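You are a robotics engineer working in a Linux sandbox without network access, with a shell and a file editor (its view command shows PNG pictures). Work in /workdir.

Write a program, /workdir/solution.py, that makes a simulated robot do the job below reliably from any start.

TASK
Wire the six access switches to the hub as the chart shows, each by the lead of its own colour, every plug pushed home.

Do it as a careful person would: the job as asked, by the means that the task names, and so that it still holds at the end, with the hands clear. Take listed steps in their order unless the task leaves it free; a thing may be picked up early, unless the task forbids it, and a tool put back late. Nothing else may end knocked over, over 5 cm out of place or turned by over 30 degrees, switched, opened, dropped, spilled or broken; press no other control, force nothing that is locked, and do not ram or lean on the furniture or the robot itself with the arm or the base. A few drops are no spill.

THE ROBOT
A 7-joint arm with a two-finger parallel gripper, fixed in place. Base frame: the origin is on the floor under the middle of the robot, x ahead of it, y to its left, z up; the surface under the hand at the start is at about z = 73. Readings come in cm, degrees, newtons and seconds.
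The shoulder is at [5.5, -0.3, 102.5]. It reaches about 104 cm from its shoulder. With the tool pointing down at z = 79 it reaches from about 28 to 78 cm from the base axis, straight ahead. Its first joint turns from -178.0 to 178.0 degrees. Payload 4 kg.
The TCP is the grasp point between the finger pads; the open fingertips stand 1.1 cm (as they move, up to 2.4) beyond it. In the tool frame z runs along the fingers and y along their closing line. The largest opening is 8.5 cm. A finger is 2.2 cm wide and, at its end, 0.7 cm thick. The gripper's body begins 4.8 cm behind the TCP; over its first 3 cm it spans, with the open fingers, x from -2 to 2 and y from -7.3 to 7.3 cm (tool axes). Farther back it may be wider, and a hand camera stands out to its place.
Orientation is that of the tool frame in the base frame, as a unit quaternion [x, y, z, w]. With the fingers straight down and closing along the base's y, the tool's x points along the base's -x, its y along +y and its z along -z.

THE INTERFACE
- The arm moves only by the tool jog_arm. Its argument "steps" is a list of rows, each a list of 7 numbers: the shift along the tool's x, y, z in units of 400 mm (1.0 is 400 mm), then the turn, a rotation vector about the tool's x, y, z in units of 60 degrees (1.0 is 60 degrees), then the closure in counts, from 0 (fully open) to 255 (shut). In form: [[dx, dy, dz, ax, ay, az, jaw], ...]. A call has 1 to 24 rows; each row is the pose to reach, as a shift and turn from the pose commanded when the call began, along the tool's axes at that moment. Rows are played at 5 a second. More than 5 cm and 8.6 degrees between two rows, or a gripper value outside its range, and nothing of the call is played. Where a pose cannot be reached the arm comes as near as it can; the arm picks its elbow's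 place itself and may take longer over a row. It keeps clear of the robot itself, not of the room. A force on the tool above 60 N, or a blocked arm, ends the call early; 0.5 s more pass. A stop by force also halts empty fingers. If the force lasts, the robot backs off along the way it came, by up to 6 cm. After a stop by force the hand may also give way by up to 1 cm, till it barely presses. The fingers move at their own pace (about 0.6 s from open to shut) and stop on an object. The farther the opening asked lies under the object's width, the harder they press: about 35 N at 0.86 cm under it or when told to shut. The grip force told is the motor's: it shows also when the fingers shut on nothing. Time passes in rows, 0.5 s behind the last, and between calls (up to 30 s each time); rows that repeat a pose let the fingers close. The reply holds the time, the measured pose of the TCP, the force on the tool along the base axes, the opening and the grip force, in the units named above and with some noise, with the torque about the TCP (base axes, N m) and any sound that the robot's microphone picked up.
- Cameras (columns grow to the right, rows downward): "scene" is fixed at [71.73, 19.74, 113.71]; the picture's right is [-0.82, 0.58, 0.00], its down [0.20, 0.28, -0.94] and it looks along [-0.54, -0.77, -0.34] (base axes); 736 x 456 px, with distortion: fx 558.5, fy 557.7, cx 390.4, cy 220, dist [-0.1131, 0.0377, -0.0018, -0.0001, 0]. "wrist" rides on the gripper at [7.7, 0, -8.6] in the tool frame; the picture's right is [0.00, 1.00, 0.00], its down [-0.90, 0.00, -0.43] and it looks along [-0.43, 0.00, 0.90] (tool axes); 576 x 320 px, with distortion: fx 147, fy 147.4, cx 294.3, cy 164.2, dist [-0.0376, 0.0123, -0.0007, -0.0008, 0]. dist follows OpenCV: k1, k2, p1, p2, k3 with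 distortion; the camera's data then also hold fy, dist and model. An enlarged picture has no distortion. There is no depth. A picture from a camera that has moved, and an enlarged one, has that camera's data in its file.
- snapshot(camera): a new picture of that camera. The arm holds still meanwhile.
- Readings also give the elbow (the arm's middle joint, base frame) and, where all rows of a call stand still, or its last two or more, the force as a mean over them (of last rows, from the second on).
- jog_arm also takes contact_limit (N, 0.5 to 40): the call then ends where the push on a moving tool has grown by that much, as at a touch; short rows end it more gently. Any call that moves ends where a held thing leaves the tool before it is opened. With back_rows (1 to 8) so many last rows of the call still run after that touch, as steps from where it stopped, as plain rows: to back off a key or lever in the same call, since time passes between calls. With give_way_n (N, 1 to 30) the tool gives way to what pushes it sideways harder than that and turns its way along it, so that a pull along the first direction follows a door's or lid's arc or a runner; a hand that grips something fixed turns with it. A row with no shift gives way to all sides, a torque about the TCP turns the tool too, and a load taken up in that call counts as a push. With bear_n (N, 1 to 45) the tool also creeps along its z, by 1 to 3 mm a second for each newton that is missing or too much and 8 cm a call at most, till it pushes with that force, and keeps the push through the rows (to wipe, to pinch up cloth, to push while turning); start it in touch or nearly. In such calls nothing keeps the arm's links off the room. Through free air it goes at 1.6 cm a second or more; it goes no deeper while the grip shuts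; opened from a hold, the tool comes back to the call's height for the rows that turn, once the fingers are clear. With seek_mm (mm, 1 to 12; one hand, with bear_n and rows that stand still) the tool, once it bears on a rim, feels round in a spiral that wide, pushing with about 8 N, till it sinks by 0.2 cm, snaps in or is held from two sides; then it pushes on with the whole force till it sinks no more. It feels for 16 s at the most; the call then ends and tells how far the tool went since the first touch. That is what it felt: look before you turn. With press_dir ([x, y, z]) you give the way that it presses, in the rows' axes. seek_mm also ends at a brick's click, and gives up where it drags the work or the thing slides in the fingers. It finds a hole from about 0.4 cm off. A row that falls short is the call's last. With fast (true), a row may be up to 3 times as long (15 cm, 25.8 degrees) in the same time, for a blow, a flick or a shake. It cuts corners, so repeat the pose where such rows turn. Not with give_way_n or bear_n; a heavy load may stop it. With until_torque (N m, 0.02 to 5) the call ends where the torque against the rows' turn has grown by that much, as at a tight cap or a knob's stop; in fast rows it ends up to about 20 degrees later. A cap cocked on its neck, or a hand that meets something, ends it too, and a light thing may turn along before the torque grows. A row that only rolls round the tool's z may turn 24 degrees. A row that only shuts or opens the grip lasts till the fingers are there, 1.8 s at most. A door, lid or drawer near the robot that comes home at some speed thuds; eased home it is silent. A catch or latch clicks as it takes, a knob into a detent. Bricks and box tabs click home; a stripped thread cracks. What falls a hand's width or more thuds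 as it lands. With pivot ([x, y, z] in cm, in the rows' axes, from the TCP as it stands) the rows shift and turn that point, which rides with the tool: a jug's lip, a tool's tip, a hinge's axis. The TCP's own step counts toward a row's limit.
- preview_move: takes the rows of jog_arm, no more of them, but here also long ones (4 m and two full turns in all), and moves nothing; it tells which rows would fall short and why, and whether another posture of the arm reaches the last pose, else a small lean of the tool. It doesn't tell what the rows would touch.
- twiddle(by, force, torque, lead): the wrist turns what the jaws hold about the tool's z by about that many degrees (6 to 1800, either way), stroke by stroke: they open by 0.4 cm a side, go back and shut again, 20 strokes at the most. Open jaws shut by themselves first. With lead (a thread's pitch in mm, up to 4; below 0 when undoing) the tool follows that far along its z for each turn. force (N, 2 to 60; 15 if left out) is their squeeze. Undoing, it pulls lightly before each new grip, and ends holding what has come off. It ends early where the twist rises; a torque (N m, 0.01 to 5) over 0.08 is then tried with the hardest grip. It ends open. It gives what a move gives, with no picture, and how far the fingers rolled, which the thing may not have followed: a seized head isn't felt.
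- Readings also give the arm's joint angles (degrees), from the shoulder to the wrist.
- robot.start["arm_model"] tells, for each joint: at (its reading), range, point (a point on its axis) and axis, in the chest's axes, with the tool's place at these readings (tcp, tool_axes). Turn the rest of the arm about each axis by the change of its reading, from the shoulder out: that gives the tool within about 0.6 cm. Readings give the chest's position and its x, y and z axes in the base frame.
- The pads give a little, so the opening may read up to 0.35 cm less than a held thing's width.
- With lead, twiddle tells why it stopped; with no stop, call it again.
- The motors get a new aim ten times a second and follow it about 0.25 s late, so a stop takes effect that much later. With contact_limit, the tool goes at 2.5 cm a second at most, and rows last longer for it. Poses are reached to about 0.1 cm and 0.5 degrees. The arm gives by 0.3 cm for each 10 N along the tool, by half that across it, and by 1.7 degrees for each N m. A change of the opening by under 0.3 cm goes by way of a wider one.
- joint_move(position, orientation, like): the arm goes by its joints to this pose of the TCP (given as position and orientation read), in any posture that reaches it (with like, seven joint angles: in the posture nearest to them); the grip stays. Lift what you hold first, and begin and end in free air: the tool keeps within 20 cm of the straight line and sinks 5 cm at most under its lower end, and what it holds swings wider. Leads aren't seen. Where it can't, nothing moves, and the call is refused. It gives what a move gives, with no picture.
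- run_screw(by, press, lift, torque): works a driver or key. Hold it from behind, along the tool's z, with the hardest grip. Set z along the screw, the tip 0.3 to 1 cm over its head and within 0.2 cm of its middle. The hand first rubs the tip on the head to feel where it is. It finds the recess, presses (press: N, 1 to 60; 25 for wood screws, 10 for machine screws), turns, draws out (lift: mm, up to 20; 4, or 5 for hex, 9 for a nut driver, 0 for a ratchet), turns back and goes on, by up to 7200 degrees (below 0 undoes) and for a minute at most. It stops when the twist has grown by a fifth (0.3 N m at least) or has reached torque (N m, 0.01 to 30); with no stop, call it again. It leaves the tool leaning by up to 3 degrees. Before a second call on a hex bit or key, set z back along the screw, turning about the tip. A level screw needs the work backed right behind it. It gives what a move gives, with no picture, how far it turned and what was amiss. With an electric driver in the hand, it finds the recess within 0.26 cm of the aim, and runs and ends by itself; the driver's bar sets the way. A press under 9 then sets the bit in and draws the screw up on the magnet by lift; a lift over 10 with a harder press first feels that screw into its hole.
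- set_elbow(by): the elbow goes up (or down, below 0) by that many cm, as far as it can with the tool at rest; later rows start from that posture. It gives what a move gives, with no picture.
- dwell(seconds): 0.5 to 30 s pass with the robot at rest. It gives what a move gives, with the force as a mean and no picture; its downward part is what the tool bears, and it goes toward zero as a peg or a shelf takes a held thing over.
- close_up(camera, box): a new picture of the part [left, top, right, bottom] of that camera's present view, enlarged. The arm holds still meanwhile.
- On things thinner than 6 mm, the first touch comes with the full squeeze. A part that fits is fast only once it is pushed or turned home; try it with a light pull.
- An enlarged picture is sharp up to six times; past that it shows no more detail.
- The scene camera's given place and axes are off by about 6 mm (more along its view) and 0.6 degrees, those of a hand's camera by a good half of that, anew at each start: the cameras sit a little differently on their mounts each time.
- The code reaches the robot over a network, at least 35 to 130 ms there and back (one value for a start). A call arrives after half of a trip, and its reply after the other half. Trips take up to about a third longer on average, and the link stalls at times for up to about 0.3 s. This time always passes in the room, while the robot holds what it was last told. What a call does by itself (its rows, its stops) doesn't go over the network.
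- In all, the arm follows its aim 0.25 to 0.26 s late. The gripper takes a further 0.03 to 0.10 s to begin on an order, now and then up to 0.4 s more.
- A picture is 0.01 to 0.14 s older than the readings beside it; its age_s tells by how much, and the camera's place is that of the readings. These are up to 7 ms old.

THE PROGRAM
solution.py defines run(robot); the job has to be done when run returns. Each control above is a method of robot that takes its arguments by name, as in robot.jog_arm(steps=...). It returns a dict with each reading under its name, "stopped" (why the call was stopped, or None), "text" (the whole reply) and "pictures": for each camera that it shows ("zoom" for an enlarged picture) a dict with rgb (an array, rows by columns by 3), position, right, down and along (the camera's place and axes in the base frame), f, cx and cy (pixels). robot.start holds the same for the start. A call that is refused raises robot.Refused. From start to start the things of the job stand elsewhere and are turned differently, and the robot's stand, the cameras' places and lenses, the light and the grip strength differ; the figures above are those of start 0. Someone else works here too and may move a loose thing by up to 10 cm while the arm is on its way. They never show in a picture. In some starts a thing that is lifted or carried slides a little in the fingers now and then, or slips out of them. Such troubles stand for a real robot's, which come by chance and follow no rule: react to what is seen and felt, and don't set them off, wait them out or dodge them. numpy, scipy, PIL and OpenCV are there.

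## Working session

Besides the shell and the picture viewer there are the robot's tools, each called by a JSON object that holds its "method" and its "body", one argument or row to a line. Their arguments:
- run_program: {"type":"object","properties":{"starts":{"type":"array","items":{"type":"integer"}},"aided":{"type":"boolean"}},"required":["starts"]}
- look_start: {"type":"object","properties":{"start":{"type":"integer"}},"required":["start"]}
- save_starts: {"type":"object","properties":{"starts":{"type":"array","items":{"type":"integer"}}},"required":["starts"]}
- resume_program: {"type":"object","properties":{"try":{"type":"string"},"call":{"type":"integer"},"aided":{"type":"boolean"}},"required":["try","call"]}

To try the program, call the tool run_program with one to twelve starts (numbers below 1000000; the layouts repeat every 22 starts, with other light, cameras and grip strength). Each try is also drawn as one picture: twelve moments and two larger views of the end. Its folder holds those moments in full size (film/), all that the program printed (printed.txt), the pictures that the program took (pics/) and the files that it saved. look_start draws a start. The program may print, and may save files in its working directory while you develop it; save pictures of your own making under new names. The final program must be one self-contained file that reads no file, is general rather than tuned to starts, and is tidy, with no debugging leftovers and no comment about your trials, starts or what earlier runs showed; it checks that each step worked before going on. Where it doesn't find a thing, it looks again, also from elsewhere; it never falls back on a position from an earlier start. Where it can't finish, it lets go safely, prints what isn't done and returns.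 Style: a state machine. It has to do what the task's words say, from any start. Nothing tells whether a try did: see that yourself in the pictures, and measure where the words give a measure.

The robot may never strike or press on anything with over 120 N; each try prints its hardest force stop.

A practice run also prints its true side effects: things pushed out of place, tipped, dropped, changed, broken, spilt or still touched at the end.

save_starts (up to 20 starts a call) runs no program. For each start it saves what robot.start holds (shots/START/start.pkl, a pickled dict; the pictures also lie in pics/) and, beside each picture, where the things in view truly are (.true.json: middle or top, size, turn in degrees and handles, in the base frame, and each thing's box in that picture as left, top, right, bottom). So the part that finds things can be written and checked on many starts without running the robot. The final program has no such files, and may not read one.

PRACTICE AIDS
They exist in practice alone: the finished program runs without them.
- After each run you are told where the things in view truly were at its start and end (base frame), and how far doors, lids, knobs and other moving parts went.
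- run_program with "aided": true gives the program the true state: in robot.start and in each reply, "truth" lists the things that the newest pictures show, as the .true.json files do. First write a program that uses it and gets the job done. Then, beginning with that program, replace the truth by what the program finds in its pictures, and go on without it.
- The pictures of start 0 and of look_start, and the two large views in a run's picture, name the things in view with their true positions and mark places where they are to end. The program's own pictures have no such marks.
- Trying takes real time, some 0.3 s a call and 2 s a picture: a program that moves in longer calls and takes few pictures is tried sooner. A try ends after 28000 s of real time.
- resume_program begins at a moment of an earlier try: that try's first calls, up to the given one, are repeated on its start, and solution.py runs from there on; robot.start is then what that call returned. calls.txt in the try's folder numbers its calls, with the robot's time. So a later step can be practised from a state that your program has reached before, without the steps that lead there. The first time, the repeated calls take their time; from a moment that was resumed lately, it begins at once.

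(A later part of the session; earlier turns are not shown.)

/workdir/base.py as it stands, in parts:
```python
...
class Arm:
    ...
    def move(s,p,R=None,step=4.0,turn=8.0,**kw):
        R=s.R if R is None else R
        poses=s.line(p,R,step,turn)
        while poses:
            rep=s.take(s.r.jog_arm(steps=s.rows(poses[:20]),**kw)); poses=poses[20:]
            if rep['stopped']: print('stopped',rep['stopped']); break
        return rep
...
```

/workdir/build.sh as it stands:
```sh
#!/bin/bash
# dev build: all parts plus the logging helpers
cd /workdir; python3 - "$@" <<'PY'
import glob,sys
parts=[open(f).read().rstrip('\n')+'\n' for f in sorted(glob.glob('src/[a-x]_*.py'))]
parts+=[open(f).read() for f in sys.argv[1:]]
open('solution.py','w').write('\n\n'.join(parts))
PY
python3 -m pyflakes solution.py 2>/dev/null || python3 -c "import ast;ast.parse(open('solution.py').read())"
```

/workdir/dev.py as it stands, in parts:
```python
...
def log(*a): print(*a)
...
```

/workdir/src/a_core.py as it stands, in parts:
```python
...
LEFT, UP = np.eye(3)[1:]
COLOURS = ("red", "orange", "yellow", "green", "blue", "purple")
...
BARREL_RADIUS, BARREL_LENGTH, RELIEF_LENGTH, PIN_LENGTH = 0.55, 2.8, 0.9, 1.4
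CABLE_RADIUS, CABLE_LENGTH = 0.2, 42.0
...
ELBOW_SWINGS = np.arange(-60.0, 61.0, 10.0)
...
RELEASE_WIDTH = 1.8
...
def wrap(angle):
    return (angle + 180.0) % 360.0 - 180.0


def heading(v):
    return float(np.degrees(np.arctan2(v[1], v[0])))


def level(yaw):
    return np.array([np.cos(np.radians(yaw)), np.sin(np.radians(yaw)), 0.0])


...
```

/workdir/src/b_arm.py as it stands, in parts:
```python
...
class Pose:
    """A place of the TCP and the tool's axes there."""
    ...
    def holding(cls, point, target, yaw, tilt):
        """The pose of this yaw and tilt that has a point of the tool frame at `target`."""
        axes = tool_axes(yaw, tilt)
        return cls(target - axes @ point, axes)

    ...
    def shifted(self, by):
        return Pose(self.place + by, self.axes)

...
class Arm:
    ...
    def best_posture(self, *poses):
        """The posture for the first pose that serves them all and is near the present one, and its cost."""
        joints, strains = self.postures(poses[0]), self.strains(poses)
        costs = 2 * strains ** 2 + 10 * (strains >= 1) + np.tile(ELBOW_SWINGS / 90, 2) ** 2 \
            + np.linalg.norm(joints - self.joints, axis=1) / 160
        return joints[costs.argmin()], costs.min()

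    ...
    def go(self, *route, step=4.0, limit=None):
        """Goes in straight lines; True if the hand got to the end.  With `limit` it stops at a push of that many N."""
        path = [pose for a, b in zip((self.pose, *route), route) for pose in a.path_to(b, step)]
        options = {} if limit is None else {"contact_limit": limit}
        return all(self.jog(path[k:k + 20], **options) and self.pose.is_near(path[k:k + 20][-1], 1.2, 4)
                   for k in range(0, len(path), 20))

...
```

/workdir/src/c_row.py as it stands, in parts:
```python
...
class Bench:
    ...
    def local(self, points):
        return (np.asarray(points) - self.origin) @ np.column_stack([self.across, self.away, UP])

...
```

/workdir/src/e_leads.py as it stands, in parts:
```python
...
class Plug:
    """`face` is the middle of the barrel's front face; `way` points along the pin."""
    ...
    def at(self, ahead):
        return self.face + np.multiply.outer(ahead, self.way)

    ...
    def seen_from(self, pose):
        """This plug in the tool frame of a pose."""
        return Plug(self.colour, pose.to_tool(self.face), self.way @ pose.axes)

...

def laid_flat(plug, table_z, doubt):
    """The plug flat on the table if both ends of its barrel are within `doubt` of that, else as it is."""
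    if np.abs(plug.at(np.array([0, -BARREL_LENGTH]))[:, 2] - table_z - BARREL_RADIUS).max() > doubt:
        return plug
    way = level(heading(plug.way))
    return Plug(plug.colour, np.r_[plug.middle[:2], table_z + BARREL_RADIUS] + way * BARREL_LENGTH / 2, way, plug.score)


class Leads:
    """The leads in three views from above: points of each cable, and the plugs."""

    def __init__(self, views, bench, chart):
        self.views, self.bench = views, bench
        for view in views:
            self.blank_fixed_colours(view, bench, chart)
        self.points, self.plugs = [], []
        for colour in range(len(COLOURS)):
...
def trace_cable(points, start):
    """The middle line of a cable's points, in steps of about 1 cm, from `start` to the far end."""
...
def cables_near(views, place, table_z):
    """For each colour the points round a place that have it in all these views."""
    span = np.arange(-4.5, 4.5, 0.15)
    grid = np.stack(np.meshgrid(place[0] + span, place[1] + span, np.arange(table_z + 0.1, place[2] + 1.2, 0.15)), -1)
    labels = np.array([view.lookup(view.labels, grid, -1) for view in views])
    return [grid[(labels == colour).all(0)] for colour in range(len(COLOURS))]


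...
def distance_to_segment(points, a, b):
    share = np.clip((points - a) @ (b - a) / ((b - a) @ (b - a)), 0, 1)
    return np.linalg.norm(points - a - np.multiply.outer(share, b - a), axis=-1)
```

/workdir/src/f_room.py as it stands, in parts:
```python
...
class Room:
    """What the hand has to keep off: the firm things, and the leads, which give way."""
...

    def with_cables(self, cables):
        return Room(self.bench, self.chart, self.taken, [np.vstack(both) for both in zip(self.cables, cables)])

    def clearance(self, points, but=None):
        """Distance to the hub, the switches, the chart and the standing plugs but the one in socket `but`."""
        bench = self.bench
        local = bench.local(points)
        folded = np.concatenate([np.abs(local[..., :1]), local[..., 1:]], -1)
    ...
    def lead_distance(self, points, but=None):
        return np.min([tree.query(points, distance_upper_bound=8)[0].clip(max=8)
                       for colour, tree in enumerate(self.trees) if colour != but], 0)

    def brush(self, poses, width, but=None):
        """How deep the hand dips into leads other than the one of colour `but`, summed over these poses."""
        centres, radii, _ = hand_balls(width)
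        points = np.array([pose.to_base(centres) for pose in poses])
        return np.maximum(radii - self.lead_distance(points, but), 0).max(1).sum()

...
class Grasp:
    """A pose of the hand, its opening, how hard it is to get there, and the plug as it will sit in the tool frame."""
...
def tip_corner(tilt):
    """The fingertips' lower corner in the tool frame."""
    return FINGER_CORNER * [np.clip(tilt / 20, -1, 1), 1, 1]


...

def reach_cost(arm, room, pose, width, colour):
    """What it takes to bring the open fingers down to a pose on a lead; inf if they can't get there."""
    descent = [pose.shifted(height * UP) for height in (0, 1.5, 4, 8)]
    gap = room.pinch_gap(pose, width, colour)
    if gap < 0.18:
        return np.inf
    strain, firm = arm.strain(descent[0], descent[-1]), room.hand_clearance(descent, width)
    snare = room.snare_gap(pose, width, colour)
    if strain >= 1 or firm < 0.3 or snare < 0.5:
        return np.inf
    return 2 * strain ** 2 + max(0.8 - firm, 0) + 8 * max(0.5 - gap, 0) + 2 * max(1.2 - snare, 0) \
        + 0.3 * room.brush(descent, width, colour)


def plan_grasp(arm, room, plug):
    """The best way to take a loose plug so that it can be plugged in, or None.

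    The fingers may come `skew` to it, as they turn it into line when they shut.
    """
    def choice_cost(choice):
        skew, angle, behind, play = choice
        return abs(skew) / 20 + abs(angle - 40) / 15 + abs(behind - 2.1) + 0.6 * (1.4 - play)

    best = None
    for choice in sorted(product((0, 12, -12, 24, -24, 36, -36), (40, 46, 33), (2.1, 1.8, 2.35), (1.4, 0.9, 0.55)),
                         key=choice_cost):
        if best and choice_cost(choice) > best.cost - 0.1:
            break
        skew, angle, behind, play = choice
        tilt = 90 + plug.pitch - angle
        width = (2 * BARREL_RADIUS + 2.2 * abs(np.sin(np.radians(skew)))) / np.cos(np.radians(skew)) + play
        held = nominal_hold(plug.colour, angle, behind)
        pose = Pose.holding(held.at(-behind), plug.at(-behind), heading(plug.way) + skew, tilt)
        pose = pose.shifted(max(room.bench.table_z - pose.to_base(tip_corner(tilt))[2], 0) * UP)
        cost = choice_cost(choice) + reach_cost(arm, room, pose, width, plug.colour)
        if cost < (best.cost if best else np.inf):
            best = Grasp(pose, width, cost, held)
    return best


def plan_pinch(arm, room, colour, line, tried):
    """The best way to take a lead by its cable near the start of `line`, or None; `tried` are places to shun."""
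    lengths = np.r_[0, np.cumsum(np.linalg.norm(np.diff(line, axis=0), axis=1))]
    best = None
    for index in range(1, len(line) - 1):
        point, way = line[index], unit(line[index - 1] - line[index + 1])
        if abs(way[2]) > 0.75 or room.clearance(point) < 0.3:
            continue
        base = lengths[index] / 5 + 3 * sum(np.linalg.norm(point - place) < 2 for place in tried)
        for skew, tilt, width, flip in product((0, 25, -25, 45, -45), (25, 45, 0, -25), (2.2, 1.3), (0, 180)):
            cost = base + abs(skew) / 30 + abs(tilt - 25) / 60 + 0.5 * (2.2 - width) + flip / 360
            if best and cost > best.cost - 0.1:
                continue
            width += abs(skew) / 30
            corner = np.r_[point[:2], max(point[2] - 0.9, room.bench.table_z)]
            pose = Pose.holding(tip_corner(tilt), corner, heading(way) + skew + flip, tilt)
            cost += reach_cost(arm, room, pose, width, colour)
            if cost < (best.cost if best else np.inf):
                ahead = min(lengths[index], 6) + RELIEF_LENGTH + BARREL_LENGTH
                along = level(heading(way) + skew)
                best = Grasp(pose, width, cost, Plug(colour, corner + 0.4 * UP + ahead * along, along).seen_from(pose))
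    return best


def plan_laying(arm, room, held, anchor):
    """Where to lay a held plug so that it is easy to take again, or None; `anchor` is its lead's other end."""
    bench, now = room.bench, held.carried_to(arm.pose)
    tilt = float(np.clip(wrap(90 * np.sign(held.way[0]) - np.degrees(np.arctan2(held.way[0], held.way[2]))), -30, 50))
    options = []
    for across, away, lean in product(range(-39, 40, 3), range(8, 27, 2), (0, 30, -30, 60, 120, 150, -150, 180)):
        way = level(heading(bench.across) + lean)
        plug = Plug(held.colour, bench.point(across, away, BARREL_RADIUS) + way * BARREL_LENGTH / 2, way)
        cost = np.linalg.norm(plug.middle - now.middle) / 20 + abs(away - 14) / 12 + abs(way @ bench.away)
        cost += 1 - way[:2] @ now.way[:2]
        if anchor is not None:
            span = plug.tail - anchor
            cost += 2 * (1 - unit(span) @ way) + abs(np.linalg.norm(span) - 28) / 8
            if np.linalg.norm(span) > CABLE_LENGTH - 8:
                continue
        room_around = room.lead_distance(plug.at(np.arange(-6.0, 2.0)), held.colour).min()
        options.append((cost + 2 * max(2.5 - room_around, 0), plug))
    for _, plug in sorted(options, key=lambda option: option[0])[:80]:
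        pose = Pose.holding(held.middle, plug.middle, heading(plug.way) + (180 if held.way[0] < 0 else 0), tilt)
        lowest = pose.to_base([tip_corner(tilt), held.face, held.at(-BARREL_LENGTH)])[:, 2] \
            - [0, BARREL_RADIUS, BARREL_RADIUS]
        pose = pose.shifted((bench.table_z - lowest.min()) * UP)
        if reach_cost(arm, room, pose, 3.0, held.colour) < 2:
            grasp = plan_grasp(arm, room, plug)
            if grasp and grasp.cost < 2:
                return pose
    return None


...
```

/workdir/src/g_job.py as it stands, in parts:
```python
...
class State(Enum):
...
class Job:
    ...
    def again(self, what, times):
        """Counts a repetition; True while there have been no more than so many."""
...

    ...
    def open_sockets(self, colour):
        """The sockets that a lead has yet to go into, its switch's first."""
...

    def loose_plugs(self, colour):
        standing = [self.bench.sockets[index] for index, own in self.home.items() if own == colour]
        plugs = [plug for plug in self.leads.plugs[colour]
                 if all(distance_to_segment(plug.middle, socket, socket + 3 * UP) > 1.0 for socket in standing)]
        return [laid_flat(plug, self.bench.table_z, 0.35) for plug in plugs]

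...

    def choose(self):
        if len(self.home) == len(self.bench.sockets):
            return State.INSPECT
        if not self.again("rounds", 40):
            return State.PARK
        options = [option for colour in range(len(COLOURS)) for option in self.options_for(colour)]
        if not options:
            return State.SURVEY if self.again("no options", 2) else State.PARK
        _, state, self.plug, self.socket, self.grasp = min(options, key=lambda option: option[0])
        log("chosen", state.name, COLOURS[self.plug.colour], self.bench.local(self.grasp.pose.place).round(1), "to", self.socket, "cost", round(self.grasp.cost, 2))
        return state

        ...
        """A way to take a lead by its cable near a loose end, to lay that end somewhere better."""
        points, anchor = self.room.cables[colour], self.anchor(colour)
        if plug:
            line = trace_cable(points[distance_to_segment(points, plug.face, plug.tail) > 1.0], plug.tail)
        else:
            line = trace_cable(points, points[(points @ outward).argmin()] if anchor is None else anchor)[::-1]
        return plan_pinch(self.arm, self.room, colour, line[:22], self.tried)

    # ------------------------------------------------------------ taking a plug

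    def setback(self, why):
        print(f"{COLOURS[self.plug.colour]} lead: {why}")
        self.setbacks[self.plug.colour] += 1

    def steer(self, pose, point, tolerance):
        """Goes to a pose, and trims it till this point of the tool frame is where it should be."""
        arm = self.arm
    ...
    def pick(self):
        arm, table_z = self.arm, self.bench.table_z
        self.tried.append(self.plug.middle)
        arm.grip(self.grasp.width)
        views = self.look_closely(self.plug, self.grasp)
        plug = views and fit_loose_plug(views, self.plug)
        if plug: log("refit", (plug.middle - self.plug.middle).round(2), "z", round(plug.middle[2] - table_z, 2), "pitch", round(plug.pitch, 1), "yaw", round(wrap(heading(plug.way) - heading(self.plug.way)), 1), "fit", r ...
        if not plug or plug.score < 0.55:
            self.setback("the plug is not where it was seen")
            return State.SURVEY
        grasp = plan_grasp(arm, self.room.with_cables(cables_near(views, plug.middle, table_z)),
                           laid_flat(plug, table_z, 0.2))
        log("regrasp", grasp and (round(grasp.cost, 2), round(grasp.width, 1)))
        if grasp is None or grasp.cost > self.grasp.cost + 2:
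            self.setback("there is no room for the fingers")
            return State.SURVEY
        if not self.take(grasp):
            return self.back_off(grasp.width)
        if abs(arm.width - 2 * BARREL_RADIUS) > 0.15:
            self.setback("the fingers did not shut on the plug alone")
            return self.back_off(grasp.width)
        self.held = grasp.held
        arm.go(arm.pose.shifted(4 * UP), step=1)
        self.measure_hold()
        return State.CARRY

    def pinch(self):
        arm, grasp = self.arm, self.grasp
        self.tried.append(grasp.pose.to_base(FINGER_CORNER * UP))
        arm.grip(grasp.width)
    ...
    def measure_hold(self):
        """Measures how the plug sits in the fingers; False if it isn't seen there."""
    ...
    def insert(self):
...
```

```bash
        log("lay", pose and (self.bench.local(pose.place).round(1), round(wrap(pose.yaw - heading(self.bench.across)))))
        if pose and self.travel(pose.shifted(3 * UP), pose, height=self.bench.table_z + 11):
            arm.go(pose.shifted(0.1 * UP), step=0.4, limit=4)
        state = self.back_off(3.0)
        film(self, "laid")
        return state

    # ------------------------------------------------------------ finishing

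    def inspect(self):
        arm, bench = self.arm, self.bench
        for group in bench.groups():
            target = bench.sockets[group].mean(0) + 2 * UP
            poses = [(abs(lean) / 40 + abs(tilt + 30) / 15, arm.aimed_at(target, heading(bench.away) + lean, tilt, 24))
                     for lean in range(-120, 121, 15) for tilt in (-30, -15, 0)]
            poses = [(cost, pose) for cost, pose in poses
                     if arm.strain(pose) < 0.9 and self.room.hand_clearance([pose], arm.width) > 2]
            cost, pose = min(poses, key=lambda option: option[0] + self.room.brush([option[1]], arm.width))
            log("inspect", round(cost, 1), round(wrap(pose.yaw - heading(bench.away))))
            if self.travel(pose):
                for index in group:
                    arm.close_up([bench.sockets[index] - 1.5 * UP, bench.sockets[index] + 5.5 * UP])
        return State.PARK

    def park(self):
        arm = self.arm
        bearing = heading((self.bench.origin if self.bench else arm.pose.place) - arm.shoulder)
        self.travel(Pose(np.r_[(arm.shoulder + 40 * level(bearing))[:2], TABLE_Z + 34], tool_axes(bearing, 0)))
        log("home", sorted(self.home))
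        print(f"{len(self.home)} home")
        return State.DONE


def run(robot):
    Job(robot).run()
E
python3 - <<'E'
c=open('/workdir/src/c_row.py').read()
c=c.replace('''    def times_seen(self, index):''','''    def groups(self):
        """The sockets' indices from left to right: those of the left switches, of the hub, of the right switches."""
        return np.split(np.argsort(self.local(self.sockets)[:, 0]), [3, 9])

    def times_seen(self, index):''')
open('/workdir/src/c_row.py','w').write(c)
e=open('/workdir/src/e_leads.py').read()
e=e.replace('''def trace_cable(points, start, reverse=False):
    """The middle line of a cable's points, in steps of about 1 cm, from `start` to the far end or the other way."""''','''def trace_cable(points, start):
    """The middle line of a cable's points, in steps of about 1 cm, from `start` to the far end."""''').replace("np.array(path if reverse else path[::-1])","np.array(path[::-1])")
open('/workdir/src/e_leads.py','w').write(e)
E
cat > t12.py <<'E'
from dev import *
for a in sys.argv[1:]:
    run,n=a.split(':'); n=int(n)
    arm,b,ch,vs,home=state(run,n); t=time.time(); L=Leads(vs,b,ch); room=Room(b,ch,set(home),L.points); print('==',a,'leads',round(time.time()-t,1),{COLOURS[k]:[COLOURS[o] for o in c] for k,c in enumerate(L.covered_by) if c})
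    j=Job.__new__(Job); j.arm,j.bench,j.chart,j.leads,j.room,j.home=arm,b,ch,L,room,home; j.setbacks=Counter(); j.tried=[]
    t=time.time(); s=j.choose(); print(round(time.time()-t,1))
    if s in (State.PICK,State.PINCH):
        g=j.grasp.pose.shifted(8*UP)
        t=time.time(); q=arm.best_posture(g,j.grasp.pose)[0]; r=plan_route(arm,ch,g,q,89); print('route',round(time.time()-t,2),len(r),q.round())
        arm.pose,arm.joints=r[-1]
        if s is State.PICK:
            t=time.time(); p=plan_plugging(arm,room,j.socket,j.grasp.held); so=stand_off(b,p); q=arm.best_posture(so,p)[0]; r=plan_route(arm,ch,so,q,88); print('berth',round(time.time()-t,2),round(wrap(p.yaw-heading(b.away))))
            for p,q in r: print('    ',b.local(p.place).round(),q.round(),round(wrap(p.yaw-heading(b.away))),round(angle_between(p.axes[:,2],-UP)))
        else:
            t=time.time(); p=plan_laying(arm,room,j.grasp.held,j.anchor(j.plug.colour)); print('lay',round(time.time()-t,1),p and (b.local(p.place),wrap(p.yaw-heading(b.across))))
E
python3 t12.py 014_start7:1 014_start7:3 014_start0:1 014_start6:1 014_start6:6
```

```text
== 014_start7:1 leads 1.6 {'orange': ['red']}
  plug red 1.7 [-30.7   8.6   0.5] -177 0 0.93 (2.5, 0.0)
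  plug red 1.7 [14.3 16.8  0.5] 22 0 1.0 (1.7, 2.82)
  plug orange 5.0 [22.8 13.2  0.5] 7 0 1.0 None
  plug orange 5.0 [-23.2  13.4   0.5] -179 0 1.0 (2.5, 0.01)
  pinch orange (array([12.8, 12.5,  2.6]), 3.84)
  plug yellow 4.3 [-29.7  29.6   0.5] 179 0 1.0 (3.6, 1.37)
  plug yellow 4.3 [16.6 27.9  0.5] -2 0 1.0 (3.6, 1.31)
  plug green 1.6 [-15.5   8.2   0.5] -177 0 1.0 None
  plug green 1.6 [30.5 12.8  0.5] 9 0 0.93 (2.5, 0.0)
  pinch green (array([ 4.4, 10.3,  2.4]), 5.1)
  plug blue 2.6 [29.4 18.7  0.5] 3 0 1.0 (2.5, 0.38)
  plug blue 2.6 [-16.9  16.4   0.5] -177 0 1.0 (2.5, 1.14)
  plug purple 3.0 [22.3 19.7  0.5] 3 0 0.93 None
  plug purple 3.0 [-23.9  20.    0.5] 175 0 0.9 (2.5, 0.31)
  pinch purple (array([ 7.7, 20.1,  2.6]), 2.56)
chosen PICK red [-28.9   8.7   2.4] to 6 cost 0.0
9.5
route 0.07 6 [-55.  58.  12.  77. 123. -80. -40.]
berth 0.17 -45
     [-29.   9.  15.] [-56.  54.  11.  77. 123. -83. -40.] 94 51
     [-29.   9.  15.] [-58.  48.   8.  93. 113. -69. -40.] 76 53
     [-29.   9.  14.] [-57.  37.   0. 113.  92. -39. -41.] 49 46
     [-29.   9.  15.] [-42.  32. -15. 104.  40.  28. -42.] 5 24
     [-29.   8.  15.] [-43.  41. -17.  81.  19.  60. -40.] -16 5
     [-30.   7.  15.] [-48.  51. -15.  63.   2.  81. -40.] -32 16
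     [-30.   7.  15.] [-54.  61. -12.  49. -17.  98. -40.] -44 39
     [-30.   7.   9.] [-54.  67. -11.  49. -16.  95. -40.] -45 40
== 014_start7:3 leads 1.7 {'orange': ['red'], 'green': ['red', 'orange']}
  plug red -8.3 [ 4.  13.9  0.5] 30 0 0.81 None
  pinch red (array([-7.2,  6. ,  3.3]), 2.28)
  plug orange 5.0 [22.1 13.1  0.5] 6 0 0.84 (2.5, 2.62)
  plug orange 5.0 [-23.3  13.4   0.5] -175 0 1.0 (2.5, 0.7)
  plug yellow 4.2 [16.5 27.9  0.5] 0 0 0.57 (3.6, 1.25)
  pinch yellow (array([-20.2,  28. ,   2.7]), 2.17)
  plug green 7.5 [-15.5   8.3   0.5] -173 0 1.0 (2.5, 0.19)
  plug blue 2.6 [29.4 18.7  0.5] 5 0 0.87 (2.5, 0.22)
  plug blue 2.6 [-16.8  16.4   0.5] -177 0 0.98 None
  plug purple 2.9 [22.3 19.6  0.6] 6 -12 0.95 None
  plug purple 2.9 [-23.9  20.    0.5] 177 0 0.79 (2.5, 0.5)
  pinch purple (array([ 7.3, 19.8,  2.5]), 2.66)
chosen PINCH red [-7.2  6.   3.3] to None cost 2.28
6.2
route 0.03 4 [-62.  36. -17. 108.  58.  32. -91.]
lay 0.6 (array([-17.317,  24.   ,   2.79 ]), 0.0)
== 014_start0:1 leads 1.5 {'green': ['blue']}
  plug red 2.5 [-27.5  17.3   0.5] 179 0 1.0 (2.5, 0.0)
  plug red 2.5 [18.8 16.4  0.5] -2 0 1.0 (2.5, 0.0)
  plug orange 1.1 [17.7  7.3  0.5] 1 0 1.0 None
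  plug orange 1.1 [-28.5   6.8   0.5] 177 0 1.0 (2.5, 0.43)
  pinch orange (array([10.1,  7.5,  2.6]), 1.56)
  plug yellow 3.9 [-22.2  25.3   0.5] -175 0 1.0 None
  plug yellow 3.9 [24.1 27.5  0.5] -1 0 1.0 (4.4, 1.97)
  pinch yellow None
  plug green 4.9 [-18.7  12.4   0.5] 167 0 1.0 (2.5, 0.0)
  plug green 4.9 [27.  15.   0.5] 8 0 1.0 (2.5, 0.0)
  plug blue 1.6 [38.   8.7  0.5] 1 0 0.98 (2.5, 0.0)
  plug blue 1.6 [-7.7 14.5  0.5] 159 0 0.98 (2.5, 0.0)
  plug purple 3.7 [16.7 26.2  0.5] 2 0 1.0 None
  plug purple 3.7 [-29.4  23.2   0.5] -179 0 0.93 (2.5, 0.15)
  pinch purple None
chosen PICK blue [36.1  8.7  2.4] to 10 cost 0.0
10.0
route 0.05 5 [ -74.   59.   12.   73.   63.   34. -107.]
berth 0.14 45
     [36.  9. 15.] [ -73.   56.   12.   74.   63.   36. -107.] -90 52
     [32.  8. 16.] [-72.  54.   7.  72.  56.  47. -78.] -79 48
     [28.  8. 17.] [-72.  53.   1.  68.  51.  58. -47.] -56 44
     [23.  8. 17.] [-71.  54.  -3.  64.  48.  70. -14.] -16 41
     [19.  7. 16.] [-69.  57.  -7.  60.  48.  81.  21.] 25 43
     [15.  7. 15.] [-68.  59. -11.  55.  45.  89.  49.] 44 41
     [15.  7.  9.] [-69.  64. -11.  55.  45.  86.  49.] 45 40
== 014_start6:1 leads 1.1 {'blue': ['red', 'purple']}
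  plug red 2.1 [-22.3  15.4   0.5] -173 0 0.86 (2.5, 0.25)
  plug red 2.1 [23.7 11.9  0.5] -15 0 1.0 None
  plug orange 2.0 [15.8 12.4  0.5] 0 0 0.9 None
  pinch orange (array([ 3.4, 12.2,  2.6]), 1.64)
  plug yellow 4.2 [-29.4  24.9   0.5] -170 0 0.8 (2.5, 0.01)
  plug yellow 4.2 [16.4 30.6  0.5] 6 0 0.92 (2.5, 0.22)
  plug green 1.1 [-28.7   6.4   0.4] -178 18 0.89 (3.1, 2.35)
  plug green 1.1 [17.3  8.3  0.5] 3 0 1.0 (2.5, 0.0)
  plug blue 8.1 [35.3 11.9  0.5] -3 0 0.93 (2.5, 0.0)
  plug blue 8.1 [-10.8  16.9   0.5] 175 0 0.94 None
  plug purple 3.2 [32.7 20.1  0.5] 10 -15 0.66 (2.5, 0.01)
  plug purple 3.2 [-13.5  22.6   0.5] 175 0 0.68 (2.5, 0.11)
chosen PICK red [-20.2  15.7   2.4] to 6 cost 0.25
1.7
route 0.09 7 [-53.  63. -34.  73.  -9.  80. 129.]
berth 0.12 0
     [-20.  16.  15.] [-54.  59. -36.  74. -11.  83. 129.] 98 50
     [-23.  14.  16.] [-43.  52. -28.  75.  -8.  86.  99.] 85 41
     [-26.  12.  16.] [-27.  46. -17.  78.  -2.  87.  64.] 52 33
     [-28.  10.  16.] [-13.  45.  -8.  79.   0.  90.  30.] 20 34
     [-31.   7.  15.] [-1. 47.  0. 81.  1. 90.  1.] 0 38
     [-31.   7.   9.] [-1. 53. -0. 81.  1. 86.  1.] 0 40
== 014_start6:6 leads 0.9 {'red': ['purple'], 'orange': ['purple']}
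  plug red 5.0 [-22.4  14.5   0.5] -176 0 1.0 None
  plug red 5.0 [23.5 11.   0.5] -16 0 1.0 (2.5, 0.0)
  pinch red (array([-16.8,  15. ,   2.5]), 0.54)
  plug orange 4.9 [15.9 12.2  0.5] -2 0 0.94 None
  plug orange 4.9 [-30.2  13.9   0.5] 173 0 0.93 (2.5, 0.0)
  pinch orange (array([ 0.3, 12.1,  2.6]), 2.85)
  plug yellow 4.1 [-29.5  24.9   0.5] -172 0 0.98 (2.5, 0.0)
  plug yellow 4.1 [16.4 30.6  0.5] 7 0 0.9 (2.5, 0.15)
  plug purple -7.8 [ 0.7 15.8  0.5] 137 0 0.98 (4.4, 4.33)
  pinch purple (array([8.7, 9.6, 2.6]), 1.24)
chosen PINCH purple [8.7 9.6 2.6] to None cost 1.24
1.3
route 0.09 7 [-59.  53.  -0.  68. -23.  72. 126.]
lay 0.3 (array([11.317,  8.   ,  2.79 ]), -180.0)
```

```bash
cd /workdir && python3 - <<'E'
b=open('src/b_arm.py').read()
b=b.replace('''        costs = 2 * strains ** 2 + 10 * (strains >= 1) + np.tile(ELBOW_SWINGS / 90, 2) ** 2 \\
            + np.linalg.norm(joints - self.joints, axis=1) / 160
''','''        costs = 2 * strains ** 2 + 10 * (strains >= 1) + np.tile(ELBOW_SWINGS / 90, 2) ** 2 + 0.9 * (joints[:, 5] < 0) \\
            + np.linalg.norm(joints - self.joints, axis=1) / 250
''')
open('src/b_arm.py','w').write(b)
f=open('src/f_room.py').read()
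f=f.replace('''            cost = arm.best_posture(*sweep)[1] + (lean / 80) ** 2 + max(1.0 - firm, 0) \\
                + 0.25 * room.brush(sweep, RELEASE_WIDTH, held.colour)''','''            cost = arm.best_posture(*sweep)[1] + (lean / 80) ** 2 + abs(wrap(pose.yaw - arm.pose.yaw)) / 250 \\
                + max(1.0 - firm, 0) + 0.25 * room.brush(sweep, RELEASE_WIDTH, held.colour)''')
f=f.replace('''    def with_cables(self, cables):
        return Room(self.bench, self.chart, self.taken, [np.vstack(both) for both in zip(self.cables, cables)])
''','''    def with_cables(self, cables):
        return Room(self.bench, self.chart, self.taken, [np.vstack(both) for both in zip(self.cables, cables)])

    def without_flat_cables(self):
        return Room(self.bench, self.chart, self.taken,
                    [points[points[:, 2] > self.bench.table_z + 0.8] for points in self.cables])
''')
f=f.replace('''def plan_pinch(''','''def plan_shallow_grasp(arm, room, plug):
    """The best way to shift a plug with the fingertips, keeping them above the cables that lie beside it, or None."""
    room, best = room.without_flat_cables(), None
    for skew, behind, play, flip in product((0, 15, -15, 30, -30, 45, -45), (1.4, 0.7, 2.1), (1.2, 0.6), (0, 180)):
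        cost = abs(skew) / 20 + abs(behind - 1.4) + 0.6 * (1.2 - play) + flip / 360
        if best and cost > best.cost - 0.1:
            continue
        middle = plug.at(-behind)
        tips = np.r_[middle[:2], max(middle[2] - BARREL_RADIUS, room.bench.table_z + 2 * CABLE_RADIUS)]
        pose = Pose.holding(tip_corner(0), tips, heading(plug.way) + skew + flip, 0)
        width = opening(skew, play)
        cost += reach_cost(arm, room, pose, width, plug.colour)
        if cost < (best.cost if best else np.inf):
            way = level(heading(plug.way) + skew)
            best = Grasp(pose, width, cost, Plug(plug.colour, middle + behind * way, way).seen_from(pose))
    return best


def plan_pinch(''')
f=f.replace('''        width = (2 * BARREL_RADIUS + 2.2 * abs(np.sin(np.radians(skew)))) / np.cos(np.radians(skew)) + play
''','''        width = opening(skew, play)
''')
f=f.replace('''def reach_cost(''','''def opening(skew, play):
    """How wide the fingers open to come down skew on a plug."""
    return (2 * BARREL_RADIUS + 2.2 * abs(np.sin(np.radians(skew)))) / np.cos(np.radians(skew)) + play


def reach_cost(''')
f=f.replace('''        room_around = room.lead_distance(plug.at(np.arange(-6.0, 2.0)), held.colour).min()
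        options.append((cost + 2 * max(2.5 - room_around, 0), plug))
    for _, plug in sorted(options, key=lambda option: option[0])[:80]:
''','''        options.append((cost, plug))
    spines = np.array([plug.at(np.arange(-6.0, 2.0)) for _, plug in options])
    space = np.minimum(room.lead_distance(spines, held.colour), room.clearance(spines) - 1).min(1)
    costs = np.array([cost for cost, _ in options]) + 2 * np.maximum(2.5 - space, 0)
    for plug in (options[index][1] for index in costs.argsort()[:80]):
''')
open('src/f_room.py','w').write(f)

g=open('src/g_job.py').read()
old=g[g.index('    def choose(self):'):g.index('    # ------------------------------------------------------------ taking a plug')]
new='''    def rank(self, colour):
        """Low for the lead that should come next: one that is begun, else the nearest that lies under no other."""
        distance = np.mean(np.abs(self.bench.local(self.room.cables[colour])[:, 1]))
        covers = sum(bool(self.open_sockets(other)) for other in self.leads.covered_by[colour])
        return 0.15 * distance + 3 * covers + 1.2 * self.setbacks[colour] + 9 * len(self.open_sockets(colour))

    def choose(self):
        if len(self.home) == len(self.bench.sockets):
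            return State.INSPECT
        if not self.again("rounds", 40):
            return State.PARK
        least, best = np.inf, None
        for rank, colour in sorted((self.rank(colour), colour) for colour in range(len(COLOURS))
                                   if self.open_sockets(colour) and len(self.room.cables[colour]) > 20):
            log("  rank", COLOURS[colour], round(rank, 1), self.leads.covered_by[colour])
            for cost, *move in self.moves_for(colour, least - rank):
                if rank + cost < least:
                    least, best = rank + cost, move
        if best is None:
            return State.SURVEY if self.again("no move", 2) else State.PARK
        state, self.plug, self.socket, self.grasp = best
        log("chosen", state.name, COLOURS[self.plug.colour], self.bench.local(self.grasp.pose.place).round(1), "to", self.socket, "cost", round(self.grasp.cost, 2))
        return state

    def moves_for(self, colour, budget):
        """What can be done next with a lead for less than `budget`: rows of cost, state, plug, socket and grasp.

        The end towards its switch goes first, since the other way round the cable curls about the hub's plug.  An end
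        that can't be taken for plugging is shifted.
        """
        arm, bench, room = self.arm, self.bench, self.room
        points, sockets, anchor = room.cables[colour], self.open_sockets(colour), self.anchor(colour)
        outward = np.sign(bench.local(bench.sockets[6 + colour])[0]) * bench.across
        plugs = sorted(self.loose_plugs(colour)[:len(sockets)], key=lambda plug: -plug.middle @ outward)
        if len(plugs) == 1 and anchor is None and (plugs[0].middle - points.mean(0)) @ outward < 0:
            plugs.insert(0, None)
        first, second = [*plugs, None, None][:2]
        moves = []
        for penalty, plan, state, plug, socket in ((0, plan_grasp, State.PICK, first, sockets[0]),
                                                   (2.5, plan_shallow_grasp, State.PICK, first, None),
                                                   (3, None, State.PINCH, first, None),
                                                   (8, plan_grasp, State.PICK, second, sockets[-1])):
            if penalty >= min([budget, *(move[0] for move in moves)]):
                break
            if state is State.PINCH:
                grasp = plan_pinch(arm, room, colour, self.cable_from(colour, plug, outward)[:22], self.tried)
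                plug = grasp and grasp.held
            else:
                grasp = plug and plan(arm, room, plug)
                penalty += 1.5 * sum(np.linalg.norm(plug.middle - place) < 1 for place in self.tried) if grasp else 0
            log("  move", COLOURS[colour], penalty, state.name, plug and state is State.PICK and (bench.local(plug.middle).round(1), round(wrap(heading(plug.way) - heading(bench.across))), round(plug.pitch), round(float(plug.score), 2)), grasp and (round(float(grasp.width), 1), round(float(grasp.cost), 2)))
            if grasp:
                moves.append((penalty + grasp.cost, state, plug, socket, grasp))
        return moves

    def cable_from(self, colour, plug, outward):
        """The line of a lead's cable from this plug on; with no plug, from the end that is to go in next."""
        points, anchor = self.room.cables[colour], self.anchor(colour)
        if plug:
            return trace_cable(points[distance_to_segment(points, plug.face, plug.tail) > 1.0], plug.tail)
        return trace_cable(points, points[(points @ outward).argmin()] if anchor is None else anchor)[::-1]

'''
g=g.replace(old,new)
g=g.replace('''        grasp = plan_grasp(arm, self.room.with_cables(cables_near(views, plug.middle, table_z)),
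                           laid_flat(plug, table_z, 0.2))
''','''        plan = plan_shallow_grasp if self.socket is None else plan_grasp
        grasp = plan(arm, self.room.with_cables(cables_near(views, plug.middle, table_z)), laid_flat(plug, table_z, 0.2))
''')
g=g.replace('''        arm.go(arm.pose.shifted(4 * UP), step=1)
        self.measure_hold()
        return State.CARRY
''','''        arm.go(arm.pose.shifted(4 * UP), step=1)
        if self.socket is None:
            log("shallow", arm.width)
            return State.PUT_DOWN
        self.measure_hold()
        return State.CARRY
''')
open('src/g_job.py','w').write(g)
E
sed -i 's/if s is State.PICK:/if j.socket is not None:/' t12.py
python3 t12.py 014_start7:1 014_start7:3 014_start0:1 014_start0:16 014_start6:1 014_start6:6 | grep -v "rank"; ./build.sh
```

```text
== 014_start7:1 leads 1.5 {'orange': ['red']}
  move green 0 PICK (array([-15.5,   8.2,   0.5]), -177, 0, 1.0) None
  move green 2.5 PICK (array([-15.5,   8.2,   0.5]), -177, 0, 1.0) (2.3, 2.99)
  move green 3 PINCH False (1.3, 5.1)
  move red 0.0 PICK (array([-30.7,   8.6,   0.5]), -177, 0, 0.93) (2.5, 0.0)
chosen PICK red [-28.9   8.7   2.4] to 6 cost 0.0
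3.9
route 0.06 7 [-78.  62. -34.  77. -20.  63. 117.]
berth 0.13 -45
     [-29.   9.  15.] [-80.  58. -36.  77. -21.  65. 117.] 94 51
     [-29.   8.  16.] [-74.  56. -30.  72. -21.  72.  89.] 80 47
     [-29.   8.  17.] [-66.  54. -22.  66. -20.  79.  58.] 53 41
     [-29.   8.  17.] [-60.  55. -14.  61. -21.  87.  25.] 13 38
     [-30.   7.  16.] [-54.  58.  -7.  55. -23.  94.  -8.] -23 39
     [-30.   7.  15.] [-50.  61.  -1.  49. -25. 100. -36.] -44 40
     [-30.   7.   9.] [-50.  66.  -0.  49. -25.  96. -36.] -45 40
== 014_start7:3 leads 1.6 {'orange': ['red'], 'green': ['red', 'orange']}
  move red 0 PICK (array([ 4. , 13.9,  0.5]), 30, 0, 0.81) None
  move red 2.5 PICK (array([ 4. , 13.9,  0.5]), 30, 0, 0.81) (5.0, 3.06)
  move red 3 PINCH False (2.2, 2.28)
chosen PINCH red [-7.2  6.   3.3] to None cost 2.28
2.2
route 0.03 4 [-62.  36. -17. 108.  58.  32. -91.]
lay 0.5 (array([-17.317,  24.   ,   2.79 ]), 0.0)
== 014_start0:1 leads 1.5 {'green': ['blue']}
  move orange 0 PICK (array([17.7,  7.3,  0.5]), 1, 0, 1.0) None
  move orange 2.5 PICK (array([17.7,  7.3,  0.5]), 1, 0, 1.0) (2.3, 1.81)
  move orange 3 PINCH False (1.3, 1.56)
  move blue 0.0 PICK (array([38. ,  8.7,  0.5]), 1, 0, 0.98) (2.5, 0.0)
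chosen PICK blue [36.1  8.7  2.4] to 10 cost 0.0
0.6
route 0.05 5 [ -74.   59.   12.   73.   63.   34. -107.]
berth 0.14 45
     [36.  9. 15.] [ -73.   56.   12.   74.   63.   36. -107.] -90 52
     [32.  8. 16.] [-71.  54.   9.  71.  55.  46. -77.] -79 49
     [28.  8. 17.] [-70.  53.   5.  68.  47.  57. -46.] -56 44
     [23.  8. 17.] [-68.  54.   3.  64.  43.  67. -12.] -16 41
     [19.  7. 16.] [-65.  57.   2.  59.  41.  78.  24.] 25 43
     [15.  7. 15.] [-64.  59.   1.  55.  36.  86.  53.] 44 41
     [15.  7.  9.] [-65.  64.  -0.  55.  36.  83.  53.] 45 40
== 014_start0:16 leads 1.1 {'green': ['blue']}
  move orange 0.0 PICK (array([-9.9,  9.4,  0.5]), -172, 0, 1.0) (2.5, 0.03)
chosen PICK orange [-8.1  9.7  2.4] to 5 cost 0.03
0.0
route 0.08 9 [-92.  69. -32.  56. -10.  89. 126.]
berth 0.13 30
     [-8. 10. 15.] [-93.  65. -34.  57. -11.  92. 126.] 99 50
     [-3.  8. 16.] [-84.  56. -24.  55.   2.  93.  99.] 81 28
     [ 2.  6. 16.] [-71.  54. -11.  55.  16.  94.  68.] 49 23
     [ 8.  5. 15.] [-61.  59.   1.  55.  28.  94.  40.] 29 40
     [ 8.  5. 10.] [-62.  63.  -0.  55.  28.  91.  40.] 30 40
== 014_start6:1 leads 1.1 {'blue': ['red', 'purple']}
  move green 0.0 PICK (array([-28.7,   6.4,   0.4]), -178, 18, 0.89) (3.1, 2.35)
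  move orange 0 PICK (array([15.8, 12.4,  0.5]), 0, 0, 0.9) None
  move red 0.0 PICK (array([-22.3,  15.4,   0.5]), -173, 0, 0.86) (2.5, 0.25)
chosen PICK red [-20.2  15.7   2.4] to 6 cost 0.25
0.6
route 0.09 7 [-53.  63. -34.  73.  -9.  80. 129.]
berth 0.13 15
     [-20.  16.  15.] [-54.  59. -36.  74. -11.  83. 129.] 98 50
     [-23.  14.  16.] [-42.  51. -28.  75.  -6.  85. 101.] 87 39
     [-26.  12.  16.] [-24.  45. -17.  78.   0.  87.  67.] 58 31
     [-29.   9.  16.] [-8. 44. -7. 80.  4. 89. 35.] 31 33
     [-31.   7.  15.] [ 5. 46.  0. 82.  7. 89.  7.] 15 38
     [-31.   7.   9.] [ 5. 52. -0. 82.  6. 85.  7.] 15 40
== 014_start6:6 leads 1.0 {'red': ['purple'], 'orange': ['purple']}
  move purple 0.0 PICK (array([ 0.7, 15.8,  0.5]), 137, 0, 0.98) (4.4, 4.33)
  move purple 2.5 PICK (array([ 0.7, 15.8,  0.5]), 137, 0, 0.98) (2.3, 0.0)
chosen PICK purple [ 0.7 15.8  2.8] to None cost 0.0
0.2
route 0.08 6 [-28.  45.  14.  80. -12.  56.  92.]
lay 0.2 (array([ 6. , 18. ,  2.8]), 150.0)
```

```bash
cd /workdir && python3 - <<'E'
import re
e=open('src/e_leads.py').read()
old=e[e.index('def laid_flat('):e.index('class Leads:')]
new='''def settled(plug, table_z, doubt):
    """The plug flat on the table if it is within `doubt` of that, else no steeper than its height allows."""
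    rise = plug.middle[2] - table_z - BARREL_RADIUS
    rise *= rise > doubt
    slope = np.clip(plug.way[2], *np.array([-2, 2]) * rise / BARREL_LENGTH)
    way = np.sqrt(1 - slope ** 2) * level(heading(plug.way)) + slope * UP
    return Plug(plug.colour, np.r_[plug.middle[:2], table_z + BARREL_RADIUS + rise] + way * BARREL_LENGTH / 2, way)


'''
open('src/e_leads.py','w').write(e.replace(old,new))
g=open('src/g_job.py').read()
g=g.replace("laid_flat(plug, self.bench.table_z, 0.35)","settled(plug, self.bench.table_z, 0.3)").replace("laid_flat(plug, table_z, 0.2)","settled(plug, table_z, 0.13)").replace(", round(plug.pitch), round(float(plug.score), 2))",", round(plug.pitch))")
open('src/g_job.py','w').write(g)
E
python3 t12.py 014_start6:1 | head -8; ./build.sh; rm -rf runs/00* runs/010* runs/011*
```

```text
== 014_start6:1 leads 1.3 {'blue': ['red', 'purple']}
  rank green 19.1 set()
  move green 0.0 PICK (array([-28.7,   6.4,   0.5]), -178, 0) (2.5, 0.44)
  rank orange 20.0 set()
  rank red 20.1 set()
  rank purple 21.2 set()
  rank yellow 22.2 set()
  rank blue 26.1 {0, 5}
```

{"method": "run_program", "body": {
  "starts": [0,6,7]
}}

```text
start 0: the program ran to its end; ended at 1132 s after 965 calls; force stops 0; side effects: none; picture: runs/015_start0/film.png
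truly, at the start (base frame, cm): red lead middle [34.8, -52.7, 73.3]; red plug middle [51.7, -36.5, 73.5], turned 94.0 degrees; red plug middle [18.0, -68.9, 73.5], turned 115.0 degrees; yellow lead middle [37.9, -63.2, 73.3]; yellow plug middle [53.5, -45.8, 73.5], turned -42.0 degrees; yellow plug middle [22.1, -80.4, 73.5], turned 135.0 degrees; green lead middle [25.3, -55.2, 73.3]; green plug middle [42.0, -39.2, 73.5], turned -53.0 degrees; green plug middle [11.2, -73.7, 73.5], turned 102.0 degrees; blue lead middle [16.4, -61.4, 73.4]; blue plug middle [35.7, -48.6, 73.5], turned -66.0 degrees; blue plug middle [-1.0, -76.9, 73.5], turned 133.0 degrees; orange lead middle [28.6, -44.9, 73.3]; orange plug middle [45.0, -28.3, 73.5], turned 58.0 degrees; orange plug middle [12.3, -61.7, 73.5], turned 126.0 degrees; purple lead middle [41.9, -56.9, 73.3]
truly, at the end (base frame, cm): red lead middle [29.0, -29.3, 83.7]; red plug middle [43.5, -23.7, 76.2], turned -180.0 degrees; red plug middle [23.4, -40.2, 76.8], turned -35.0 degrees; yellow lead middle [24.1, -34.9, 84.3]; yellow plug middle [38.2, -29.0, 76.2], turned 162.0 degrees; yellow plug middle [18.6, -45.0, 76.8], turned 12.0 degrees; green lead middle [23.3, -39.6, 79.8]; green plug middle [32.9, -34.3, 76.2], turned 164.0 degrees; green plug middle [25.8, -37.8, 76.8], turned -5.0 degrees; blue lead middle [11.0, -45.6, 85.1]; blue plug middle [21.0, -42.6, 76.8], turned 106.0 degrees; blue plug middle [10.3, -56.9, 76.2], turned -13.0 degrees; orange lead middle [6.9, -52.0, 86.8]; orange plug middle [13.8, -49.8, 76.8], turned 75.0 degrees; orange plug middle [5.0, -62.2, 76.2], turned -2.0 degrees; purple lead middle [5.7, -56.8, 86.8]
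blue lead: the plug did not go in
yellow lead: there is no room for the fingers
yellow lead: there is no room for the fingers
12 home

start 6: the program ran to its end; ended at 1057 s after 879 calls; force stops 0; side effects: none; picture: runs/015_start6/film.png
truly, at the start (base frame, cm): red lead middle [49.8, -32.8, 73.5]; red plug middle [50.4, -9.5, 73.5], turned -174.0 degrees; red plug middle [46.8, -55.9, 73.5], turned -14.0 degrees; yellow lead middle [62.8, -25.5, 73.3]; yellow plug middle [59.8, -2.3, 73.5], turned 8.0 degrees; yellow plug middle [65.6, -48.6, 73.5], turned -173.0 degrees; green lead middle [42.4, -26.3, 73.3]; green plug middle [41.5, -3.0, 73.5], turned 15.0 degrees; green plug middle [43.3, -49.6, 73.5], turned 165.0 degrees; blue lead middle [49.5, -44.2, 73.3]; blue plug middle [51.9, -21.0, 73.5], turned 141.0 degrees; blue plug middle [46.8, -67.4, 73.5], turned 3.0 degrees; orange lead middle [47.8, -24.8, 73.3]; orange plug middle [48.9, -1.6, 73.5], turned -1.0 degrees; orange plug middle [47.4, -48.0, 73.5], turned 177.0 degrees; purple lead middle [56.4, -41.5, 73.3]
truly, at the end (base frame, cm): red lead middle [36.9, -17.4, 79.1]; red plug middle [37.5, -1.0, 76.2], turned 95.0 degrees; red plug middle [35.0, -26.9, 76.8], turned 126.0 degrees; yellow lead middle [34.5, -23.7, 81.5]; yellow plug middle [37.5, -8.5, 76.3], turned -153.0 degrees; yellow plug middle [35.0, -33.7, 76.8], turned 50.0 degrees; green lead middle [31.8, -20.6, 87.2]; green plug middle [37.5, -16.0, 76.2], turned -167.0 degrees; green plug middle [35.0, -23.5, 76.8], turned 11.0 degrees; blue lead middle [29.5, -39.6, 83.7]; blue plug middle [35.0, -30.3, 76.8], turned 146.0 degrees; blue plug middle [37.5, -48.0, 76.2], turned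 26.0 degrees; orange lead middle [29.4, -46.8, 83.6]; orange plug middle [35.0, -40.5, 76.8], turned 111.0 degrees; orange plug middle [37.5, -55.5, 76.2], turned 43.0 degrees; purple lead middle [31.6, -49.3, 84.3]
purple lead: the plug is not where it was seen
purple lead: the plug is not where it was seen
purple lead: the plug is not where it was seen
12 home

start 7: the program ran to its end; ended at 2538 s after 2073 calls; force stops 0; side effects: none; picture: runs/015_start7/film.png
truly, at the start (base frame, cm): red lead middle [36.5, -49.4, 73.4]; red plug middle [51.3, -31.6, 73.5], turned 140.0 degrees; red plug middle [25.0, -69.5, 73.5], turned -23.0 degrees; yellow lead middle [48.3, -63.1, 73.3]; yellow plug middle [65.4, -47.2, 73.5], turned -47.0 degrees; yellow plug middle [31.2, -78.9, 73.5], turned 132.0 degrees; green lead middle [25.6, -60.1, 73.3]; green plug middle [40.3, -42.0, 73.5], turned -39.0 degrees; green plug middle [10.7, -78.2, 73.5], turned 140.0 degrees; blue lead middle [31.3, -64.2, 73.3]; blue plug middle [47.0, -46.9, 73.5], turned 61.0 degrees; blue plug middle [15.7, -81.5, 73.5], turned -31.0 degrees; orange lead middle [32.9, -56.7, 73.3]; orange plug middle [49.4, -40.3, 73.5], turned 132.0 degrees; orange plug middle [16.4, -73.0, 73.5], turned 138.0 degrees; purple lead middle [38.0, -60.9, 73.3]
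truly, at the end (base frame, cm): red lead middle [32.4, -31.9, 79.6]; red plug middle [47.0, -27.2, 76.2], turned 166.0 degrees; red plug middle [26.9, -43.7, 76.8], turned -40.0 degrees; yellow lead middle [34.2, -44.7, 78.3]; yellow plug middle [41.7, -32.5, 76.3], turned -170.0 degrees; yellow plug middle [31.0, -60.0, 73.5], turned -68.0 degrees; green lead middle [26.5, -43.2, 81.3]; green plug middle [36.4, -37.8, 76.2], turned -163.0 degrees; green plug middle [29.4, -41.4, 76.8], turned -27.0 degrees; blue lead middle [11.8, -47.5, 74.7]; blue plug middle [24.5, -46.2, 76.8], turned -112.0 degrees; blue plug middle [6.1, -44.1, 56.5], turned -5.0 degrees; orange lead middle [8.3, -54.0, 78.8]; orange plug middle [17.3, -53.4, 76.8], turned 89.0 degrees; orange plug middle [8.5, -65.8, 76.2], turned 17.0 degrees; purple lead middle [7.5, -56.8, 80.3]
blue lead: the plug did not go in
blue lead: the plug did not go in
yellow lead: the plug did not go in
yellow lead: the plug did not go in
yellow lead: the plug did not go in
yellow lead: the plug did not go in
yellow lead: the plug did not go in
yellow lead: the plug did not go in
yellow lead: something is in the fingers' way
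yellow lead: the plug did not go in
yellow lead: the plug did not go in
yellow lead: the fingers did not shut on the plug alone
11 home
```

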